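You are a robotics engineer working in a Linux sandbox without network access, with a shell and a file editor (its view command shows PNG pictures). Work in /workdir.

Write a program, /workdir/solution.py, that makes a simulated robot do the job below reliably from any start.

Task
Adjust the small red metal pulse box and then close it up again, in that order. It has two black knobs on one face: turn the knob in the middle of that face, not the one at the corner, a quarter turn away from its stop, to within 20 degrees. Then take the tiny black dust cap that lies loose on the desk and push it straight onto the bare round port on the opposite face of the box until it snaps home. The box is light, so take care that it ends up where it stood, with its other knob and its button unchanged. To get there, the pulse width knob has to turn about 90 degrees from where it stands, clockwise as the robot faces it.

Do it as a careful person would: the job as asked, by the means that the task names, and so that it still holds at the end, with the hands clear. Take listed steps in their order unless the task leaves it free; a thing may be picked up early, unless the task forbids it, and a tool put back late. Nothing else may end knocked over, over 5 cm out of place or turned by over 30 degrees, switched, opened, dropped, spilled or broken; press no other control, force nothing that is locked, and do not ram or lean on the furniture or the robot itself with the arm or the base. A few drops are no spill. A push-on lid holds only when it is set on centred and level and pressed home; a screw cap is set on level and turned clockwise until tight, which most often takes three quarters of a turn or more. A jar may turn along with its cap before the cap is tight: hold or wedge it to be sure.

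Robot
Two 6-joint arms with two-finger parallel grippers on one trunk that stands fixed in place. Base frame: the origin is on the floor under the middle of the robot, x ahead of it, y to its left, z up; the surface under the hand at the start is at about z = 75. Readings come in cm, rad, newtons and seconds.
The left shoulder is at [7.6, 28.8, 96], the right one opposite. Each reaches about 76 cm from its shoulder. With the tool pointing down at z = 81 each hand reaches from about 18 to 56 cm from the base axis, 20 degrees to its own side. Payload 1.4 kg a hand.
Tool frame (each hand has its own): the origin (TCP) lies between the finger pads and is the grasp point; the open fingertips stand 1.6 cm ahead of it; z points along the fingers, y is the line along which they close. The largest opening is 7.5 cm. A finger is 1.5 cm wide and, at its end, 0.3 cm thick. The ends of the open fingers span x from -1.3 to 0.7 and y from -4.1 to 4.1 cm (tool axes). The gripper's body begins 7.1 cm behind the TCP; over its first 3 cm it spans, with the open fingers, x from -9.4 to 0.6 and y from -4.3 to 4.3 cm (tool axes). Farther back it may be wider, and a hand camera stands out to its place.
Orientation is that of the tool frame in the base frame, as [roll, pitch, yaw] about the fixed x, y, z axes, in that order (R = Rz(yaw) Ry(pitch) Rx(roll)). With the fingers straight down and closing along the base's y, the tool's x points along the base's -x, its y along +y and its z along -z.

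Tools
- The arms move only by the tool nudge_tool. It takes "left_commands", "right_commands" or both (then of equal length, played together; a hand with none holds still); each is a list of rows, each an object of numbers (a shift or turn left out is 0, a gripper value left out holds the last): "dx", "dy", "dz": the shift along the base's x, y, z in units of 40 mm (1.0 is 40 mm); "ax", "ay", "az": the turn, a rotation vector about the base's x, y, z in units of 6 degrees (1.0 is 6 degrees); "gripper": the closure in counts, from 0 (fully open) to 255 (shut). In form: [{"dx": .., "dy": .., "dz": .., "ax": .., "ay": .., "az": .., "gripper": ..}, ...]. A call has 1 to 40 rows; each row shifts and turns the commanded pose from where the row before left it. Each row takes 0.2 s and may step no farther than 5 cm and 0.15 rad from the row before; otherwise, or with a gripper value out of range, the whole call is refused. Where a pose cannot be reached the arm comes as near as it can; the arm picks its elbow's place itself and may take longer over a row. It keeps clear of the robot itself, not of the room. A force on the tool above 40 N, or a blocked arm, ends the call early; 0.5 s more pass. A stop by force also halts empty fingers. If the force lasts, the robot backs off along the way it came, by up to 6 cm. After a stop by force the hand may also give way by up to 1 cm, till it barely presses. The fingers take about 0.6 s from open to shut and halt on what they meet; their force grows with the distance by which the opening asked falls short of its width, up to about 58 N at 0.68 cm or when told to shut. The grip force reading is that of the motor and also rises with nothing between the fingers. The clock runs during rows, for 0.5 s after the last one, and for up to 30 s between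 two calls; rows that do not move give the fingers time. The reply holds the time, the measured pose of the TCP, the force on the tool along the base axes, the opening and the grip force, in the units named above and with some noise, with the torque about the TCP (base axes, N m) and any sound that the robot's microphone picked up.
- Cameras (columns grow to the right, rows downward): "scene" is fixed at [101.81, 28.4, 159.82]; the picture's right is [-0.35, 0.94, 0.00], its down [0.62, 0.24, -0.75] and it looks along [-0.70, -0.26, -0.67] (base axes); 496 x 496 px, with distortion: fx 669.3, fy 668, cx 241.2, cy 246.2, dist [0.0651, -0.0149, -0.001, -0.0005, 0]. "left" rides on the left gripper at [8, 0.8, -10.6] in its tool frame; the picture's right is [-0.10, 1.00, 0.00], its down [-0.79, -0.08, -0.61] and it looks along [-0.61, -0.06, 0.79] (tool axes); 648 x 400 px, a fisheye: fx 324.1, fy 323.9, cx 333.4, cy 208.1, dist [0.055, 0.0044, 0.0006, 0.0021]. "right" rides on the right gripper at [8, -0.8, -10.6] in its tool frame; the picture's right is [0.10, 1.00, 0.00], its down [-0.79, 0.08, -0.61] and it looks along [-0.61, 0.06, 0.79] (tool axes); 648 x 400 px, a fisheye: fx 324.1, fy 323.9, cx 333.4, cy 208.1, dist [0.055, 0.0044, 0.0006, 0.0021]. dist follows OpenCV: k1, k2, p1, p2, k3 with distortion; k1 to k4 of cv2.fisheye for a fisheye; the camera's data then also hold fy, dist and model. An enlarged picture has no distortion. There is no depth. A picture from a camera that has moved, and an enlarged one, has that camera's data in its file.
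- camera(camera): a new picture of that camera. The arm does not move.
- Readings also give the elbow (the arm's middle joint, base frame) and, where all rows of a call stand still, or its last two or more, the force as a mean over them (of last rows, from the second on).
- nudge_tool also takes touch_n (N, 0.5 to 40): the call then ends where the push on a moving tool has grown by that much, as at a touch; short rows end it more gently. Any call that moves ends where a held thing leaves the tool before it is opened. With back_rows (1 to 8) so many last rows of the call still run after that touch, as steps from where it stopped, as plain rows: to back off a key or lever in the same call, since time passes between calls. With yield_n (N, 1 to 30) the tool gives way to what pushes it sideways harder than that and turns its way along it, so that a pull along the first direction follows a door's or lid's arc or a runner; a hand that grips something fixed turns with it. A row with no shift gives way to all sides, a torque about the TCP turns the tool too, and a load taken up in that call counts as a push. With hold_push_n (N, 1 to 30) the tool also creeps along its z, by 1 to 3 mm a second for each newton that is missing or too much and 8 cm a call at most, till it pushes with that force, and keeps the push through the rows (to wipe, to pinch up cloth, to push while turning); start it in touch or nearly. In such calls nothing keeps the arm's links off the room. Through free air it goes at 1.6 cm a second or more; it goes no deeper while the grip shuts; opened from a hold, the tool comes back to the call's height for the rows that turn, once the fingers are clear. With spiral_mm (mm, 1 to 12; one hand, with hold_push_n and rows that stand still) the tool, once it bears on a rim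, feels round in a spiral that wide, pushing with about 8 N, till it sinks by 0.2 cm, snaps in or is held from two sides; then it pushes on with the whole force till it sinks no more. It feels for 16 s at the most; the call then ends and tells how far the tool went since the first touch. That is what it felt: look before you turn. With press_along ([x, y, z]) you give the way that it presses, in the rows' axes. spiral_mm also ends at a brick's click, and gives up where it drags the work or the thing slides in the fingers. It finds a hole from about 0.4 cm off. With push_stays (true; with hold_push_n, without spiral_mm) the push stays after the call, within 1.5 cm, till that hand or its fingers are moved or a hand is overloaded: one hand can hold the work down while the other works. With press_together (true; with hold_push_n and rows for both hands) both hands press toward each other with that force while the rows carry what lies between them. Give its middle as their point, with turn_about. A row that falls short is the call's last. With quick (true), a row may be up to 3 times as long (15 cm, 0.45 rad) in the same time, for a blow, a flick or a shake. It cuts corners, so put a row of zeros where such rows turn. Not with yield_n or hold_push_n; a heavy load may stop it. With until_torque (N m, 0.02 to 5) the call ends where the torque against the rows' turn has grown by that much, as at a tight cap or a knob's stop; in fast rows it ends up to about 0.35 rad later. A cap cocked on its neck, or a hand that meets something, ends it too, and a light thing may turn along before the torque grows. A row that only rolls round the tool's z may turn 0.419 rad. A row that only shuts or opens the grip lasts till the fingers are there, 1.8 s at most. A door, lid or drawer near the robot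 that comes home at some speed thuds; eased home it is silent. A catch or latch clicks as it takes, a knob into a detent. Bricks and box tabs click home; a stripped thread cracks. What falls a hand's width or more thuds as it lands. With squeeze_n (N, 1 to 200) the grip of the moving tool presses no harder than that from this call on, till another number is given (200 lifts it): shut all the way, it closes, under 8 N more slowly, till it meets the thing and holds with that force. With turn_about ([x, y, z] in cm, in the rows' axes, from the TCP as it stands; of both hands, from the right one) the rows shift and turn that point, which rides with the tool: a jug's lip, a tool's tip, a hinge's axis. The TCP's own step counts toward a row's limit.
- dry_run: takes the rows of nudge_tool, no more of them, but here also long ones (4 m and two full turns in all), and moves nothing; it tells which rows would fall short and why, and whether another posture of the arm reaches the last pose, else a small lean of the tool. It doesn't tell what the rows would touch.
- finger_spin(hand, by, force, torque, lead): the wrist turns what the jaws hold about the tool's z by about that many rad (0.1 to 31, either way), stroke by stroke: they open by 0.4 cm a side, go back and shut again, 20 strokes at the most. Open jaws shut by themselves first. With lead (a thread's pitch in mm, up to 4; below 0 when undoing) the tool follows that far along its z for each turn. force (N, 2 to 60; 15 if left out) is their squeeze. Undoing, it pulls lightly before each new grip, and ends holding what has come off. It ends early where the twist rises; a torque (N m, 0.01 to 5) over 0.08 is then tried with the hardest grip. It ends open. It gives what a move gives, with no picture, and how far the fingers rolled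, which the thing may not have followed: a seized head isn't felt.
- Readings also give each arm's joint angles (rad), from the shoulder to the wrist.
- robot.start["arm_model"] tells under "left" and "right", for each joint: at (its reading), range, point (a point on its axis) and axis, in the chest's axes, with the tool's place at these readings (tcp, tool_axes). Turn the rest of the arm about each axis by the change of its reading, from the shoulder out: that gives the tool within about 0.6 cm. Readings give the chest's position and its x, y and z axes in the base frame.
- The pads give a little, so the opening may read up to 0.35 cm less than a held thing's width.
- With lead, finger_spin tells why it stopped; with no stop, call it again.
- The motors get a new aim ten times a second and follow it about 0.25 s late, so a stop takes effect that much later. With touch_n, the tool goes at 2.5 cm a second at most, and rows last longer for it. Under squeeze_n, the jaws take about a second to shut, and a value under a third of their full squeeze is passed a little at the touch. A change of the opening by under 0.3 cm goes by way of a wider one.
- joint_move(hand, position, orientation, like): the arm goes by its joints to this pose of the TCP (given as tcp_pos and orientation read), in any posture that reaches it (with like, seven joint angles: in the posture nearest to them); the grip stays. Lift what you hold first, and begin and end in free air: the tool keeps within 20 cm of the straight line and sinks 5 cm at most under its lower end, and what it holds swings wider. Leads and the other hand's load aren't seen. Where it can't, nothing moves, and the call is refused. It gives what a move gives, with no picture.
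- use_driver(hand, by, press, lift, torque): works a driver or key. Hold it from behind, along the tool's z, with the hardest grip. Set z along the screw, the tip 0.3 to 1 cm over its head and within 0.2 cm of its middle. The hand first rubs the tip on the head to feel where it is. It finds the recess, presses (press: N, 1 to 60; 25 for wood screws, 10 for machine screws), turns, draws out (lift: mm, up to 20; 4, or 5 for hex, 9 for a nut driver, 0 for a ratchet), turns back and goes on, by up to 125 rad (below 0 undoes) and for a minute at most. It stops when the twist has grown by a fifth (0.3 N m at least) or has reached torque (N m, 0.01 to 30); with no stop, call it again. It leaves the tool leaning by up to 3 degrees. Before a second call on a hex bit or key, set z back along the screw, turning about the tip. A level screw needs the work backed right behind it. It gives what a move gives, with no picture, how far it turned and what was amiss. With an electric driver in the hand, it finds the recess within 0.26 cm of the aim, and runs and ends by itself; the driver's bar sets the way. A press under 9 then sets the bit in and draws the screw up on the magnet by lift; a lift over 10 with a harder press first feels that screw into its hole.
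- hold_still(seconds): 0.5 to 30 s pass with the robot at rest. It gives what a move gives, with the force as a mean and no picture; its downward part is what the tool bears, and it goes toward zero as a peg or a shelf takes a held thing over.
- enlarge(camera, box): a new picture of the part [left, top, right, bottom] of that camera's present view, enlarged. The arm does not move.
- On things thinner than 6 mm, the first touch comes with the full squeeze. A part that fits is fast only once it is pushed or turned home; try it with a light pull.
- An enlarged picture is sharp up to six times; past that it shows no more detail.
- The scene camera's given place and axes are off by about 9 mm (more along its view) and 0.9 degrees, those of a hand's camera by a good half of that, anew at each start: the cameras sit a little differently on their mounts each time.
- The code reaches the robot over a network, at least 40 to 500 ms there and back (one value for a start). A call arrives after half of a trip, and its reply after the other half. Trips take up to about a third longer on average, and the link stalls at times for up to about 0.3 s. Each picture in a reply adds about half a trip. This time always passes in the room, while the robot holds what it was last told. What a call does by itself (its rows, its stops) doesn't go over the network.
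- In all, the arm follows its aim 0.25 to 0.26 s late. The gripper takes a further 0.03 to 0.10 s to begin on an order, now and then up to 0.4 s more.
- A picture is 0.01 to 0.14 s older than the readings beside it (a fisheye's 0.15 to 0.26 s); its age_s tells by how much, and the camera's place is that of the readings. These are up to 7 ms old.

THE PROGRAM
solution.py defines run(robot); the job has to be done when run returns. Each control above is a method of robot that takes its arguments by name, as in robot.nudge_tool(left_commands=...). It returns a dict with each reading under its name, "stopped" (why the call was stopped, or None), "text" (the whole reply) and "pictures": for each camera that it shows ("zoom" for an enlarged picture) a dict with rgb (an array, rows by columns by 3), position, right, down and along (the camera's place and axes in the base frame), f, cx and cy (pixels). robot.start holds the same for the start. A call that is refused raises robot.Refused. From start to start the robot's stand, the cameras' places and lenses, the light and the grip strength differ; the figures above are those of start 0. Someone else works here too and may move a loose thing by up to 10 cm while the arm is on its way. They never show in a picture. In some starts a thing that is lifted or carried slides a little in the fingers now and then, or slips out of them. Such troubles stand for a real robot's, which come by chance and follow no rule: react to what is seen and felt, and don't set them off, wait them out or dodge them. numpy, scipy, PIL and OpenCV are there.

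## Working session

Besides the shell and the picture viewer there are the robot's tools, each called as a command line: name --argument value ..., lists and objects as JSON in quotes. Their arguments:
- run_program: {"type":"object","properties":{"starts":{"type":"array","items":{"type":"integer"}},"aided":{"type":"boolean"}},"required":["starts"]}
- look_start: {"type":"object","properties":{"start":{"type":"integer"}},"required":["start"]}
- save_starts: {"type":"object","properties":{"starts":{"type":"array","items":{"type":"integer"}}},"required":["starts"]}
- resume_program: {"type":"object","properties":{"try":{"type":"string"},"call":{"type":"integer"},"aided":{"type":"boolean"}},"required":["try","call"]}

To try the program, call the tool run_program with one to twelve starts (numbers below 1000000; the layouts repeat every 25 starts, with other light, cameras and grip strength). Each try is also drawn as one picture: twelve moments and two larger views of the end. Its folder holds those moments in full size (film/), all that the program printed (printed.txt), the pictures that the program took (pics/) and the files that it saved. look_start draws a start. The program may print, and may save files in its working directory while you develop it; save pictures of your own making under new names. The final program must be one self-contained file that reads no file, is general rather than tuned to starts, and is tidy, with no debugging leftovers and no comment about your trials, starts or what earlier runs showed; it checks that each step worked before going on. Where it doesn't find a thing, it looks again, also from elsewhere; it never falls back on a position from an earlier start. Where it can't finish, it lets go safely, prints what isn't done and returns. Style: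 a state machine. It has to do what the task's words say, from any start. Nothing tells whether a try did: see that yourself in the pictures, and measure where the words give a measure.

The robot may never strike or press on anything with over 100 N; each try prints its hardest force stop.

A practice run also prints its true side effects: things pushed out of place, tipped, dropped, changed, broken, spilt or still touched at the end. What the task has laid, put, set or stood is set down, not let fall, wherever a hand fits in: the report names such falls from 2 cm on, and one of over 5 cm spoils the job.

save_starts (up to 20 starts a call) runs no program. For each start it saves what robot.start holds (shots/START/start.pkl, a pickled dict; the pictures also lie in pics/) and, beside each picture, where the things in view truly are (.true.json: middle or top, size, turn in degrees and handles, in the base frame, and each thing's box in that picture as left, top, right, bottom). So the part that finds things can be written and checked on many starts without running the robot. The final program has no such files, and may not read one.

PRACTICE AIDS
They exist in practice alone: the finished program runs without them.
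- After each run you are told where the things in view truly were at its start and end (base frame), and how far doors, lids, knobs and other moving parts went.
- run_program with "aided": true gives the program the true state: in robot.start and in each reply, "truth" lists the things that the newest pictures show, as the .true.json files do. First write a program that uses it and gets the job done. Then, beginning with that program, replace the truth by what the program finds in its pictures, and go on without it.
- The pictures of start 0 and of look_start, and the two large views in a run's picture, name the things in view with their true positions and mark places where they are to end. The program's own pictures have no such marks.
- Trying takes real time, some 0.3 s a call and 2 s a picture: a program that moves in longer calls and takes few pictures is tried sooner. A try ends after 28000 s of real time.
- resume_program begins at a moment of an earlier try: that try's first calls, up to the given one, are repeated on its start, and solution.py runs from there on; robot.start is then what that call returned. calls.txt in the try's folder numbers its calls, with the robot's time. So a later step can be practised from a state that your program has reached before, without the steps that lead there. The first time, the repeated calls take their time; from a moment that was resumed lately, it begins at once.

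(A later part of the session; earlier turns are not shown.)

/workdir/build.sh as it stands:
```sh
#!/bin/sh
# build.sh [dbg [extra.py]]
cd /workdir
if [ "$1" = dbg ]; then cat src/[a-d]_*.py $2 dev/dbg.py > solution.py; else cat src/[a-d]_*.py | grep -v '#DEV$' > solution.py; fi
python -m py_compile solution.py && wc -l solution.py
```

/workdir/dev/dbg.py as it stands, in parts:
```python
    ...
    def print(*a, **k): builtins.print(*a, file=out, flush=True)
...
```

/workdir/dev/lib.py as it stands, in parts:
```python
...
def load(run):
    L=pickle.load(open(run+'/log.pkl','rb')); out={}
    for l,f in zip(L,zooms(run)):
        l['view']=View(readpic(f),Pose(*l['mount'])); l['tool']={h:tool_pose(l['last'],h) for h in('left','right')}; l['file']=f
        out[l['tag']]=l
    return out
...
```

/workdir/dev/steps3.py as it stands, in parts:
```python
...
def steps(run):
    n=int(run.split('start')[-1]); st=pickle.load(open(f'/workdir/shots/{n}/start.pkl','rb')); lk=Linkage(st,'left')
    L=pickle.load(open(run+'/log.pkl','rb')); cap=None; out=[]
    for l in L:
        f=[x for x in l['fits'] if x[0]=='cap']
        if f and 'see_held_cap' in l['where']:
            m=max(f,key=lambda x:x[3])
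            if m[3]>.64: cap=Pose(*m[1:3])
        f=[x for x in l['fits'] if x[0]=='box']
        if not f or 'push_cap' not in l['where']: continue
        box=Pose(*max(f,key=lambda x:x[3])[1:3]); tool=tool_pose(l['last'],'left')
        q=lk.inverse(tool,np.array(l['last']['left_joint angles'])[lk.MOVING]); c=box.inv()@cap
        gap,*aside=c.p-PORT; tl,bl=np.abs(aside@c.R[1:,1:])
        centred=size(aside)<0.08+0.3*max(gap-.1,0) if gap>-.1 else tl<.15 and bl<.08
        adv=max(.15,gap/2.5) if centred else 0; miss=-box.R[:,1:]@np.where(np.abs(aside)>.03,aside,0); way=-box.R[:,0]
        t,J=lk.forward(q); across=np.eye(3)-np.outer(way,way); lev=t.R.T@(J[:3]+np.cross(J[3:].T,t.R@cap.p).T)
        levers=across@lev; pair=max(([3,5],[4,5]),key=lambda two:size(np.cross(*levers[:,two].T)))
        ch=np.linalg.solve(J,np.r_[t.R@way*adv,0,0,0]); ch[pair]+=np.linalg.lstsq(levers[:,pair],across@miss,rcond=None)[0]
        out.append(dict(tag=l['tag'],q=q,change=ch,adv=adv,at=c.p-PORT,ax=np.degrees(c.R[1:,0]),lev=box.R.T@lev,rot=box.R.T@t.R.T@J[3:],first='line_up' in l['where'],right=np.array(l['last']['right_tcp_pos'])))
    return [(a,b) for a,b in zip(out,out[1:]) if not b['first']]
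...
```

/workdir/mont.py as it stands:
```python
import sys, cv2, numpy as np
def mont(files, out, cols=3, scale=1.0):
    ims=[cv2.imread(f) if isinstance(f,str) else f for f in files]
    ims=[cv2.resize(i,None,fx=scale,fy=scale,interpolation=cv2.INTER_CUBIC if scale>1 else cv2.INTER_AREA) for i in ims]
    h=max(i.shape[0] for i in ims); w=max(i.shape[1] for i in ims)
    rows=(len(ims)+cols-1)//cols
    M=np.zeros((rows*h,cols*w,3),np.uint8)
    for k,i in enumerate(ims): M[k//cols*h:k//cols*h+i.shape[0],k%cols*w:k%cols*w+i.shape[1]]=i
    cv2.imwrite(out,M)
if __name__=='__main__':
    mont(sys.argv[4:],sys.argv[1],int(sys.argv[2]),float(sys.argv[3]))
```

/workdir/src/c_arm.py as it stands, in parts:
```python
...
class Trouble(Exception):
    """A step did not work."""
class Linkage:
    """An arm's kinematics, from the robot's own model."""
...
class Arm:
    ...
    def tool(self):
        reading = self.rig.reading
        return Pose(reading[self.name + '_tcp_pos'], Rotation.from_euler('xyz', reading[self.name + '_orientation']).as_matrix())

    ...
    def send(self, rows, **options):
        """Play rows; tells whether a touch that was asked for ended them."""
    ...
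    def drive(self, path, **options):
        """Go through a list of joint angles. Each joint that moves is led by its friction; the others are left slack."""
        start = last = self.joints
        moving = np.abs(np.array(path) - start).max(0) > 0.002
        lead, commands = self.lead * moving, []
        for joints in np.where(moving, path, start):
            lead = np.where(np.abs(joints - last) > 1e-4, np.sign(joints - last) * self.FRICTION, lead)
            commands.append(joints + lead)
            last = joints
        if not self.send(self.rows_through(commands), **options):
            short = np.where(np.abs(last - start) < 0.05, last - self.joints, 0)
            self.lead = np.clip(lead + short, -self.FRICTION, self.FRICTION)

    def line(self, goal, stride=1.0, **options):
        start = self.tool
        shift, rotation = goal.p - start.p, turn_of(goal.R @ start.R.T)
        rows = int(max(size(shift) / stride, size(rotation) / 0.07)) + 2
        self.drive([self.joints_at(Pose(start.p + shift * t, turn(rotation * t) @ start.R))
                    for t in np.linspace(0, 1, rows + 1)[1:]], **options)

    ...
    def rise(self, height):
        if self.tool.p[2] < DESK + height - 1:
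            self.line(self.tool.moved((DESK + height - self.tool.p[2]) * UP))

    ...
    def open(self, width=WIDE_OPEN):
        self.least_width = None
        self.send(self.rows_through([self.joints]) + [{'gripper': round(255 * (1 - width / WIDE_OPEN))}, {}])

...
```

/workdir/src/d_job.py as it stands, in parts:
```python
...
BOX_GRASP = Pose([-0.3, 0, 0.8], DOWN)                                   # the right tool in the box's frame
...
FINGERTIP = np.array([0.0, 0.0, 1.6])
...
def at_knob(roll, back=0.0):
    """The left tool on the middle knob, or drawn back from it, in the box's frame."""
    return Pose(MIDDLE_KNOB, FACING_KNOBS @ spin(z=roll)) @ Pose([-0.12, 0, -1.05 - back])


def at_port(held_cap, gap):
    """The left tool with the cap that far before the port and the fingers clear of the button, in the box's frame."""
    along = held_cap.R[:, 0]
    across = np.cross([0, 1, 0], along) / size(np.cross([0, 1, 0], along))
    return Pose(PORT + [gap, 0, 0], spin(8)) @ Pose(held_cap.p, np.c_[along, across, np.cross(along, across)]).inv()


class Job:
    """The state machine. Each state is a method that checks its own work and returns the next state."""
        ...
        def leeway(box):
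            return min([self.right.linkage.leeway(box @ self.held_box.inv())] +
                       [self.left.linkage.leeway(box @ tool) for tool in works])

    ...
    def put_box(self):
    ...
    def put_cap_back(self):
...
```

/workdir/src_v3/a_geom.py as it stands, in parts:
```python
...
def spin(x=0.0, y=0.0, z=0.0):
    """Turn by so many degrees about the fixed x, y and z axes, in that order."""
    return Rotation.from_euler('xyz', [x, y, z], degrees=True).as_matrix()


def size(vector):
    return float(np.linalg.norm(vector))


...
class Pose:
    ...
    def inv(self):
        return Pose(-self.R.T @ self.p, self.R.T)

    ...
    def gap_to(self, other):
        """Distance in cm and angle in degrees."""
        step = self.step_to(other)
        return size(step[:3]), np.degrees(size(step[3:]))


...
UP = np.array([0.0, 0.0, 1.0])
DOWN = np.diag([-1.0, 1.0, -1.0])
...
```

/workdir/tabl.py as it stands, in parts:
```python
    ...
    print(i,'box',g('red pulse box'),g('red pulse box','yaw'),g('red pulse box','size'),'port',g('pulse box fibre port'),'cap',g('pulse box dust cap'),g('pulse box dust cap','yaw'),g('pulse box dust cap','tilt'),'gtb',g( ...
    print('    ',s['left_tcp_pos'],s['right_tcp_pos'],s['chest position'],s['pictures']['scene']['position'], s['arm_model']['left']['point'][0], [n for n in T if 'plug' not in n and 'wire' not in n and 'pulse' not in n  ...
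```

```bash
cd /workdir && python dev/steps3.py 021_start21 28 | cut -c1-160; grep -E '^port' runs/021_start21/out.txt;  grep -n -B6 -A14 Setback runs/021_start20/out.txt | cut -c1-230; cat runs/021_start20/printed.txt
```

```text
/workdir/runs/021_start21
[[-10.3 -14.1  10.3   0.5  -1.9  -0. ]
 [ 45.9   6.2  16.3   6.6 -18.6   0.7]
 [  7.1 -44.  -45.  -23.9  -5.5  -4.7]]
[[-5.4  3.6  3.6  3.6 -0.5  9.4]
 [ 0.1 -9.  -9.  -9.  -2.8 -3.3]
 [-8.4 -2.4 -2.4 -2.4  9.6 -0.5]]
92 at [11.2  1.8 -3.5] want [ -0.   -0.    0.    0.    6.5 -83.6] got [ -0.6  -1.7  -5.9   8.5   9.7 -89.1] pred [-0.4 -3.2  4.9] saw [-0.7 -3.1  5.8]
94 at [10.5 -1.3  2.2] want [  4.7  16.3 -12.8  -5.9  -2.7  58.9] got [  4.7  14.6 -30.    7.1  -7.  123.3] pred [-5.6  0.3  0.4] saw [-5.5  0.9 -0.8]
96 at [ 5.  -0.4  1.5] want [ 2.2  7.7 -6.2 -2.6  1.  34.1] got [  5.4   9.8 -10.   -3.5   9.1   9.9] pred [-3.2 -0.3  0.4] saw [-2.8 -0.2  0.3]
98 at [ 2.2 -0.6  1.7] want [-0.  -0.   0.   0.  -1.3 39.2] got [ 0.6 -0.7 -4.8  0.2  1.4 42.2] pred [-0.4 -0.4  0.5] saw [-0.7 -0.6  0.1]
100 at [ 1.5 -1.1  1.8] want [-0.  -0.   0.   0.  -3.6 44.3] got [-1.2  0.2 -4.8 -1.9 -6.3 43.2] pred [-0.2  0.2  0.8] saw [-0.3  1.   0.7]
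102 at [ 1.2 -0.1  2.6] want [-0.  -0.   0.   0.   3.3 52.4] got [ 0.5 -0.8 -2.  -3.4  8.7 54.9] pred [-0.3 -1.3 -0.8] saw [-0.3 -1.4 -0.8]
104 at [ 0.9 -1.5  1.8] want [-0.  -0.   0.   0.  -4.5 44.4] got [-1.2 -0.1 -0.6 -2.5 -2.9 46.5] pred [ 0.2  0.3 -1.1] saw [ 0.1  0.8 -1.2]
106 at [ 1.  -0.7  0.6] want [-0.  -0.   0.   0.  -2.3 16. ] got [-0.2  0.8 -1.2 -3.  -0.8 17.8] pred [-0.2  0.   0.1] saw [-0.2  0.1  0. ]
108 at [ 0.8 -0.6  0.6] want [-0.  -0.   0.   0.  -1.7 16.2] got [ 1.9  0.1 -3.2  0.5  1.5 15.1] pred [-0.5  0.4  0.7] saw [-0.3 -0.2  0.7]
110 at [ 0.5 -0.8  1.3] want [-0.  -0.   0.   0.  -1.5 31.3] got [-0.3 -0.1 -0.3 -2.2 -0.4 35. ] pred [ 0.1  0.3 -0.8] saw [ 0.1  0.5 -1.2]
112 at [ 0.6 -0.4  0.1] want [ 1.6  5.7 -4.7 -1.8 -0.4  3.2] got [ -0.6   6.9  -1.1  -6.6   0.1 -56.2] pred [-1.3 -1.5  1.4] saw [-1.6 -0.8  2.1]
114 at [-1.1 -1.1  2.2] want [-0.  -0.   0.   0.  -1.6 51.5] got [ 0.  -0.1 -4.  -0.7 -0.1 51.4] pred [-0.3  0.2 -0.3] saw [ 0.   0.2 -0.6]
116 at [-1.  -0.9  1.6] want [-0.  -0.   0.   0.  -1.3 37.4] got [ 1.7  0.1 -1.3 -4.7  1.7 35.8] pred [-0.3  0.6  0.2] saw [-0.3 -0.2  0.1]
118 at [-1.3 -1.1  1.6] want [-0.  -0.   0.   0.  -1.7 40.6] got [ 1.9 -1.1  0.5 -4.8  3.7 36.7] pred [ 0.   0.6 -0.2] saw [-0.2  0.6 -0.5]
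120 at [-1.5 -0.6  1.1] want [-0. -0.  0.  0.  0. 27.] got [ 0.3 -0.1 -2.2 -0.5  1.  29. ] pred [-0.2  0.2 -0. ] saw [-0.1  0.3 -0.1]
122 at [-1.7 -0.3  1.1] want [-0.  -0.   0.   0.   2.7 23. ] got [ 1.2  1.4 -6.3  1.3  6.2 25.5] pred [-1.  -0.9  0.7] saw [-0.8 -0.6  0.7]
124 at [-2.5 -0.9  1.8] want [-0.  -0.   0.   0.   0.3 42.9] got [-0.4 -0.8 -3.5 -2.2  0.7 47.4] pred [-0.1  0.   0.5] saw [-0.3  0.4  0.4]
126 at [-2.7 -0.5  2.2] want [-0.  -0.   0.   0.   4.  49.9] got [ 0.5 -0.8 -0.8  0.1  9.8 54.6] pred [ 0.  -0.4 -1.9] saw [-0.  -0.1 -1.8]
128 at [-2.7 -0.6  0.4] want [ 1.5  5.7 -4.7 -1.6 -0.1 13.1] got [  2.3   3.    0.2  -7.2  -0.4 -38. ] pred [-0.9 -0.1  1.9] saw [-0.6 -1.1  2. ]
130 at [-3.3 -1.7  2.4] want [-0.  -0.   0.   0.  -0.7 61.1] got [ 0.9 -1.7 -2.3  7.8 -0.1 47.4] pred [ 0.2  1.7 -1.9] saw [-0.   1.6 -2.1]
132 at [-3.4 -0.1  0.3] want [ 1.5  5.7 -4.7 -1.6  1.3  1.1] got [  1.2   8.5  -1.8  -1.5  -4.  -57.6] pred [-1.8 -0.1 -0.1] saw [-1.7  0.3  0. ]
134 at [-5.   0.3  0.3] want [ 1.5  5.7 -4.8 -1.6  1.3  1.1] got [ -0.9   5.9  -2.    3.6  -3.6 -64. ] pred [-1.1 -1.1 -0. ] saw [-1.2 -0.5  0. ]
136 at [-6.2 -0.2  0.3] want [ 1.5  5.6 -4.8 -1.5  1.2  1.1] got [  0.1   4.5   0.2   0.6  -4.  -54.5] pred [-0.8 -0.1  0.2] saw [ 0.1 -0.2 -0.2]
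138 at [-6.1 -0.5  0.1] want [ 1.5  5.6 -4.8 -1.5 -0.9  3.6] got [  2.    8.9  -0.7   0.1  -7.  -68.2] pred [-1.7  1.3 -0.4] saw [-1.5  0.5 -0.4]
port 1.12 [ 0.18 -0.35] [-0.29  0.24] 0.0
port 1.05 [-0.13  0.22] [ 0.54 -1.49] 0.01
port 0.5 [-0.04  0.15] [-0.26  0.45] 0.01
port 0.22 [-0.06  0.17] [-0.04  0.56] 0.02
port 0.15 [-0.11  0.18] [-0.07  1.1 ] 0.02
port 0.12 [-0.01  0.26] [-0.51  1.44] 0.03
port 0.09 [-0.15  0.18] [-0.31  2.23] 0.04
port 0.1 [-0.07  0.06] [-0.65  2.85] 0.04
port 0.08 [-0.06  0.06] [-0.74  3.08] 0.04
port 0.05 [-0.08  0.13] [-0.72  3.22] 0.04
port 0.06 [-0.04  0.01] [-0.99  3.54] 0.05
port -0.11 [-0.11  0.22] [-0.63  2.62] 0.06
port -0.1 [-0.09  0.16] [-1.02  3.13] 0.07
port -0.13 [-0.11  0.16] [-1.    3.42] 0.08
port -0.15 [-0.06  0.11] [-1.12  3.84] 0.08
port -0.17 [-0.03  0.11] [-1.31  4.15] 0.09
port -0.25 [-0.09  0.18] [-1.17  4.48] 0.09
port -0.27 [-0.05  0.22] [-1.51  4.88] 0.1
port -0.27 [-0.06  0.04] [-1.64  5.75] 0.1
port -0.33 [-0.17  0.24] [-1.19  5.01] 0.11
port -0.34 [-0.01  0.03] [-1.64  5.82] 0.12
port -0.5 [0.03 0.03] [-1.52  5.24] 0.12
port -0.62 [-0.02  0.03] [-1.18  4.52] 0.13
port -0.61 [-0.05  0.01] [-0.99  3.97] 0.14
174-      .98 t173 r n4 [37.6  -7.75 76.74] F[-1.9, -0.4, 0.1] w5.26 g60.0 q[31 45 92 42 89 34] {'squeeze_n': 200} [255] 
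175-      .99 t175 r n6 [37.45 -7.86 78.95] F[0.3, -0.3, -3.7] w5.26 g60.0 q[31 42 91 46 89 34]   
176-   look 100 right check_grip/see_held_box/see_box  widt=90.3 box[38.2, -8.4, 78.3] y-1.0 t1 cap[52.1, 9.9, 77.3] y180.0 t0 rate=0.0
177-     box <[-0.5  -0.    0.49] [   0.  -179.5   -0.4]> 0.92
178-stage [  0. -35. 120.] 17 22
179-      .101 t178 r n30 [36.7  -9.25 79.65] F[-3.3, -1.6, 1.1] w0.0 g45.9 q[30 41 93 46 82  6]   stopped in row 8 (right hand): the held thing left the tool; the commanded pose is now the measured one
180:Setback: the right hand lost what it held.
181-      .102 t180 r n3 [36.69 -9.24 79.66] F[-0.4, 0.6, 0.1] w7.49 g0.0 q[30 41 93 46 82  6]  [0] 
182-      .103 t182 r n7 [36.65 -9.31 84.87] F[0.1, 0.3, -2.6] w7.49 g0.1 q[30 36 88 56 82  6]   
183-   survey 104 right
184-   look 105 right run/run/find_box  widt=90.3 cap[52.1, 9.9, 77.4] y-180.0 t0 box[37.9, -8.7, 76.1] y9.0 t0 rate=0.0
185-     box <[-1.13 -0.9   8.58] [  26.  -175.6  -10.5]> 0.83
186-     box <[-1.13 -0.9   8.58] [  26.  -175.6  -10.5]> 0.83
187-      .106 t187 r n7 [37.85 -8.21 83.34] F[-7.3, -4.8, -0.3] w7.49 g0.0 q[31 39 86 54 89 25]   
188-   look 107 right take_box/see_standing_box/see_box  widt=90.3 cap[52.1, 9.9, 77.4] y-180.0 t0 box[37.9, -8.7, 76.1] y9.0 t0 rate=0.0
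189-     box <[0.13 0.02 7.13] [  0.4 179.9  -0.5]> 0.83
190-      .108 t190 r n5 [37.46 -8.12 79.92] F[0.2, -0.4, 1.9] w7.49 g0.1 q[31 42 90 47 89 25]   
191-   look 109 right take_box/see_standing_box/see_box  widt=90.3 cap[52.1, 9.9, 77.4] y-180.0 t0 box[37.9, -8.7, 76.1] y9.0 t0 rate=0.0
192-     box <[-0.2   0.01  3.74] [  0.2 179.7  -0.1]> 0.85
193-      .110 t193 r n6 [37.4  -8.09 77.06] F[-2.2, -1.9, 1.9] w7.49 g0.0 q[31 45 92 42 88 25] {'touch_n': 12}  
194-   look 111 right take_box/see_standing_box/see_box  widt=90.3 box[37.9, -8.7, 76.1] y9.0 t0 cap[52.1, 9.9, 77.4] y-180.0 t0 rate=0.0
--
258-      .146 t253 l n3 [38.32 -3.77 83.01] F[0.1, 1.4, 0.9] w1.95 g0.0 q[ 39  30 135 -40  54 -91]  [190] 
259-      .147 t255 l n4 [37.77 -2.92 84.18] F[1.7, -2.6, -2.5] w1.95 g0.1 q[ 38  27 138 -40  53 -92]   
260-      .148 t257 l n9 [37.01  1.5  86.47] F[1.6, -3.2, -2.5] w1.95 g0.0 q[ 32  17 145 -33  49 -96]   
261-      .149 t266 l n40 [34.44 15.13 84.8 ] F[-3.6, 1.1, -0.4] w1.95 g0.0 q[ 23  18 114  38  82   0]   
262-      .150 t268 l n9 [32.91 17.48 87.65] F[-2.7, 0.8, -0.8] w1.95 g0.0 q[ 22  18 107  54  90  22]   
263-      .151 t272 r n31 [37.24 -9.9  80.31] F[-1.8, -0.7, 0.4] w0.0 g43.1 q[ 28  40  92  49  71 -34]   stopped in row 17 (right hand): the held thing left the tool; the commanded pose is now the measured one
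264:Setback: the right hand lost what it held.
265-      .152 t273 l n3 [32.85 17.34 87.71] F[1.5, -0.5, -0.2] w2.45 g0.1 q[ 22  18 107  54  90  21]  [173] 
266-      .153 t275 r n3 [37.28 -9.9  80.31] F[2.4, 0.9, -1.2] w7.5 g0.0 q[ 28  40  92  49  71 -34]  [0] 
267-      .154 t277 r n6 [37.1  -9.97 84.83] F[0.6, -0.7, -2.5] w7.5 g0.2 q[ 28  36  88  58  71 -34]   
268-   survey 155 right
269-   look 156 right run/run/find_box  widt=90.3 box[36.8, -8.9, 76.1] y82.0 t0 rate=0.0 cap[38.9, -5.9, 76.2] y-8.0 t90
270-     box <[-1.33 -1.03  8.54] [ 24.7 166.6  20.5]> 1.0
271-     box <[-1.33 -1.03  8.54] [ 24.7 166.6  20.5]> 1.0
272-      .157 t282 r n8 [36.35 -8.36 83.4 ] F[-0.5, -1.8, 0.0] w7.5 g0.1 q[ 39  35  92  52  88 -40]   
273-   look 158 right take_box/see_standing_box/see_box  widt=90.3 box[36.8, -8.9, 76.1] y82.0 t0 rate=0.0 cap[38.9, -5.9, 76.2] y-8.0 t90
274-     box <[ 0.13 -0.13  7.2 ] [   0.6 -179.5   -1.1]> 0.91
275-      .159 t285 r n5 [36.21 -8.61 79.92] F[0.0, -0.3, 1.2] w7.5 g0.0 q[ 39  37  97  44  89 -40]   
276-   look 160 right take_box/see_standing_box/see_box  widt=90.3 box[36.8, -8.9, 76.1] y82.0 t0 rate=0.0 cap[38.9, -5.9, 76.2] y-8.0 t90
277-     box <[-0.1   0.04  3.76] [  -0.2 -180.     0.4]> 0.98
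278-      .161 t288 r n6 [36.23 -8.71 76.88] F[0.2, 0.1, 1.5] w7.5 g0.1 q[ 39  41  99  38  89 -40] {'touch_n': 12}  
```

```bash
cd /workdir && python - <<'E'
p='src/c_arm.py'; s=open(p).read()
s=s.replace("short = np.where(np.abs(last - start) < 0.05, last - self.joints, 0)","short = np.where(moving & (np.abs(last - start) < 0.05), last - self.joints, 0)")
open(p,'w').write(s)
E
cat > dev/slides.py <<'E'
import sys; exec(open('/workdir/dev/lib.py').read())
np.set_printoptions(precision=2,suppress=True,linewidth=200)
for pre in sys.argv[1:]:
  for run in sorted(glob.glob('/workdir/runs/'+pre+'*')):
    try: L=pickle.load(open(run+'/log.pkl','rb'))
    except Exception: continue
    caps=[];slid=[];prev=None;T=[]
    for l in L:
        f=[x for x in l['fits'] if x[0]=='cap']
        if f and 'see_held_cap' in l['where']:
            m=max(f,key=lambda x:x[3]); caps.append((Pose(*m[1:3]),m[3]))
        f=[x for x in l['fits'] if x[0]=='box']
        if f and l['h']=='right':
            b=Pose(*max(f,key=lambda x:x[3])[1:3]).inv()
            if 'see_held_box' in l['where']:
                if prev is not None and size(b.p-prev.p)>.25: slid.append(round(size(b.p-prev.p),1))
            prev=b
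    print(run.split('/')[-1],'box slides',slid,'cap',[(tuple(caps[0][0].inv()(c.p).round(2).tolist()),round(c.gap_to(caps[0][0])[1],1),round(s,2)) for c,s in caps[1:3]], open(run+'/out.txt').read().count('left the tool'))
E
python dev/slides.py 018 019 020 021
```

```text
018_start0 box slides [] cap [((-0.01, 0.02, 0.0), np.float64(0.8), 0.85)] 0
018_start4 box slides [] cap [((-0.02, 0.03, -0.0), np.float64(1.3), 0.93), ((-0.03, 0.05, -0.03), np.float64(2.4), 0.82)] 0
018_start6 box slides [0.4] cap [((-0.01, 0.01, -0.0), np.float64(0.1), 0.94), ((-0.02, 0.04, -0.02), np.float64(2.9), 0.74)] 0
019_start1 box slides [] cap [((-0.03, 0.04, -0.01), np.float64(1.0), 0.85)] 0
019_start10 box slides [0.9] cap [((0.01, -0.01, 0.0), np.float64(1.4), 0.25)] 0
019_start11 box slides [] cap [((0.02, -0.05, -0.01), np.float64(4.3), 0.21), ((0.01, -0.06, 0.02), np.float64(7.2), 0.27)] 0
019_start12 box slides [0.3, 0.4, 0.4] cap [((-0.03, 0.05, -0.01), np.float64(0.9), 0.79)] 0
019_start13 box slides [] cap [((0.03, -0.01, 0.02), np.float64(4.2), 0.18)] 0
019_start14 box slides [0.3] cap [((-0.01, 0.01, -0.0), np.float64(0.4), 0.83)] 0
019_start2 box slides [0.4, 0.5, 0.3] cap [((-0.02, 0.04, -0.02), np.float64(2.5), 0.86)] 1
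019_start3 box slides [0.3] cap [((-0.04, -0.07, -0.03), np.float64(1.9), 0.82), ((-0.01, -0.02, -0.03), np.float64(2.6), 0.84)] 1
019_start5 box slides [0.3] cap [((0.05, -0.03, 0.01), np.float64(3.0), 0.28)] 0
019_start7 box slides [0.3, 2.1, 0.3] cap [((0.02, -0.02, 0.01), np.float64(1.3), 0.87), ((0.01, 0.02, -0.01), np.float64(2.2), 0.68)] 1
019_start8 box slides [0.3] cap [((-0.03, 0.05, -0.01), np.float64(2.2), 0.9)] 1
019_start9 box slides [0.3, 0.5] cap [((-0.02, 0.02, -0.01), np.float64(1.1), 0.77), ((-0.03, 0.04, 0.02), np.float64(3.2), 0.73)] 0
020_start11 box slides [] cap [((-0.01, 0.02, -0.0), np.float64(0.5), 0.88)] 0
020_start15 box slides [] cap [((-0.02, 0.04, -0.01), np.float64(1.0), 0.85), ((-0.0, 0.01, -0.01), np.float64(1.2), 0.79)] 0
020_start16 box slides [] cap [((-0.05, 0.07, -0.02), np.float64(1.5), 0.85)] 0
020_start7 box slides [1.4, 0.3] cap [((-0.01, 0.01, 0.0), np.float64(1.1), 0.88), ((-0.02, 0.03, -0.01), np.float64(1.5), 0.86)] 0
021_start15 box slides [] cap [((-0.03, 0.05, -0.01), np.float64(1.2), 0.85)] 0
021_start17 box slides [] cap [((-0.02, 0.03, -0.0), np.float64(0.4), 0.8)] 0
021_start19 box slides [] cap [((-0.02, 0.04, 0.0), np.float64(0.7), 0.86)] 0
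021_start20 box slides [1.7] cap [((-0.02, 0.03, -0.0), np.float64(0.6), 0.84)] 2
021_start21 box slides [] cap [((-0.04, 0.06, 0.0), np.float64(1.0), 0.78)] 0
021_start7 box slides [] cap [((0.03, -0.03, 0.0), np.float64(0.4), 0.87)] 0
```

```bash
cd /workdir && cat > dev/reach.py <<'E'
import sys; exec(open('/workdir/dev/lib.py').read()); exec(open('/workdir/src/d_job.py').read())
st=pickle.load(open('/workdir/shots/0/start.pkl','rb')); L,R=Linkage(st,'left'),Linkage(st,'right')
print('cap leeway (lean)'); ys=range(-5,26,5); print('    ',*['%9d'%y for y in ys])
for x in range(37,66,4):
    row=[]
    for y in ys:
        def lee(lean,yaw): 
            a=spin(y=-lean,z=yaw)@DOWN
            return min(L.leeway(Pose([x,y,75.66+h],a)@Pose(-FINGERTIP)) for h in(0,4))
        b=max((min(lee(l,w),12)-l/100,l,w) for l in(20,30,40) for w in range(-75,76,25)); row.append('%3d/%2d/%3d'%b)
    print(x,' ',*row)
print('box: grasp, knob, port'); ys=range(-23,3,5); print('    ',*['%11d'%y for y in ys])
hb=BOX_GRASP.inv(); hc=Pose(FINGERTIP,spin(y=20))@Pose([0,0,.66],np.array([[0,0,-1],[1,0,0],[0,-1,0]]).T@np.eye(3))
L0=pickle.load(open('/workdir/runs/021_start7/log.pkl','rb')); hc=[Pose(*l['fits'][-1][1:3]) for l in L0 if 'see_held_cap' in l['where']][0]
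for x in range(24,50,5):
    row=[]
    for y in ys:
        home=Pose([x,y,76.1])
        def best(att,works): return max(min([R.leeway(b@hb.inv())]+[L.leeway(b@t) for t in works]) for b in [Pose(home.p+3.9*UP,a) for a in att])
        row.append('%3d/%3d/%3d'%(min(R.leeway(home@BOX_GRASP),R.leeway(home@Pose(7*UP,DOWN))),best([spin(r,35,w) for w in(-70,-60,-50) for r in(-10,-5,0)],[at_knob(-23),at_knob(23),at_knob(0,6)]),best([spin(r,-35,w) for w in range(90,141,10) for r in(-10,0,10)],[at_port(hc,-1),at_port(hc,6)])))
    print(x,' ',*row)
E
time python dev/reach.py
```

```text
cap leeway (lean)
            -5         0         5        10        15        20        25
37    11/20/ 50  11/20/ 50  11/20/ 50  11/20/ 50  11/20/ 75  11/20/ 75  11/20/ 75
41    11/20/ 50  11/20/ 50  11/20/ 50  11/20/ 50  11/20/ 75  11/20/ 75  11/20/ 75
45    11/20/ 25  11/20/ 50  11/20/ 50  11/20/ 75  11/20/ 75  11/20/ 75  11/20/ 75
49    11/20/-25  11/20/ 25  11/20/ 50  11/20/ 75  11/20/ 75  11/20/ 75  11/20/ 75
53    11/30/  0  11/20/-25  11/20/ 25  11/20/ 50  11/20/ 75  11/20/ 75  11/20/ 75
57    11/40/  0  11/30/  0  11/30/ 25  11/20/  0  11/20/ 25  11/20/ 50  11/20/ 75
61     8/40/-25  11/40/  0  11/30/-25  11/30/  0  11/30/ 25  11/20/  0  11/20/ 25
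65   -180/20/ 75  -5/40/-25  11/40/-25  11/40/  0  11/40/ 25  11/30/  0  11/30/ 25
box: grasp, knob, port
             -23         -18         -13          -8          -3           2
24    31/ 32/ 20  35/ 33/ 27  42/ 32/ 24  45/ 20/ 15  42/  9/  7  37/  0/  0
29    42/ 27/ 16  46/ 26/ 23  44/ 28/ 24  41/ 21/ 19  38/ 10/ 13  33/  0/  6
34    43/ 20/ 11  42/ 21/ 17  40/ 20/ 20  37/ 20/ 22  33/ 14/ 16  27/  5/ 11
39    38/ 14/ 11  37/ 14/ 14  34/ 15/ 18  31/ 13/ 17  26/ 10/ 19  18/  5/ 14
44    32/  6/ 11  30/  8/ 10  27/  7/ 15  22/  4/ 12  15/  1/ 12 -180/ -3/ 12
49    22/ -2/  7  19/ -1/  6  15/ -4/  8  -6/ -7/  8 -180/-11/  4 -180/-23/ -3
real	0m19.838s
user	0m19.952s
sys	0m0.056s
```

```bash
cd /workdir && python - <<'E'
import pickle
T={n:pickle.load(open(f'shots/{n}/start.pkl','rb'))['left_tcp_pos'] for n in range(30)}
open('dev/tcps.py','w').write('TCPS='+repr(T)+'\n')
print(T[0],T[25],T[1],T[26])
E
cat > dev/inj_body.py <<'E'

def run(robot):
    n = min(TCPS, key=lambda k: size(np.array(TCPS[k]) - robot.start['left_tcp_pos']))
    kind, *arg = PLAN[n]
    print('INJECT', n, kind, arg)
    job = Job(robot)
    once = dict(done=False)
    def first():
        was, once['done'] = once['done'], True
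        return not was
    if kind == 'cap':          # the cap is moved after it has been found
        take = job.take_cap
        def take_cap():
            if first():
                seen = job.cap
                take()
                job.cap = Pose(job.cap.p + [arg[0], arg[1], 0], spin(z=arg[2]) @ job.cap.R)
                job.left.rise(8)
                job.put_cap_back()
                job.cap = seen
                print('INJECTED')
            return take()
        job.take_cap = take_cap
    if kind == 'drop':
        take = job.take_cap
        def take_cap():
            nxt = take()
            if first():
                job.left.line(Pose(job.left.tool.p + [-3, 3, arg[0]], spin(x=arg[1]) @ job.left.tool.R))
                job.left.send([{'gripper': 170}, {}])
                job.left.least_width = None
                print('INJECTED')
                raise Trouble('dropped')
            return nxt
        job.take_cap = take_cap
    if kind == 'box':          # the box is moved after it has been found
        take = job.take_box
        def take_box():
            if first():
                seen = job.box
                take()
                job.home = Pose(job.home.p + [arg[0], arg[1], 0], spin(z=arg[2]) @ job.home.R)
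                job.put_box()
                print('INJECTED', job.home)
                job.box, job.home, job.box_home = seen, None, True
            return take()
        job.take_box = take_box
    if kind == 'over':         # the knob is turned too far
        read = job.read_knob
        def read_knob():
            nxt = read()
            if job.knob_turned and first():
                job.knob_goal -= 35; job.knob_turned = False
                print('INJECTED')
                return job.turn_knob
            return nxt
        job.read_knob = read_knob
    if kind == 'moved':        # the knob is found off after the cap is on
        let = job.let_go_of_cap
        def let_go_of_cap():
            if first(): job.knob_goal += 25; print('INJECTED')
            return let()
        job.let_go_of_cap = let_go_of_cap
    if kind == 'bare':
        find = job.find_cap
        def find_cap():
            if first():
                job.cap_on = True; print('INJECTED')
                return job.inspect
            return find()
        job.find_cap = find_cap
    if kind == 'quit':
        job.push_cap = lambda: job.give_up
    job.run()
E
cat > inj.sh <<'E'
#!/bin/sh
# inj.sh "PLAN dict"
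cd /workdir; (cat dev/tcps.py; echo "PLAN=$1"; cat dev/inj_body.py) > /tmp/inj.py; ./build.sh dbg /tmp/inj.py
E
chmod +x inj.sh; ./inj.sh "{1:('cap',7,6,60),2:('cap',-8,5,90),3:('box',-3,-8,30),4:('over',),5:('moved',),6:('bare',),8:('quit',),9:('drop',3,25)}"
```

```text
[32.53, 8.11, 91.91] [25.45, 10.12, 100.62] [32.81, 6.98, 94.66] [32.18, 9.64, 94.73]
1205 solution.py
```

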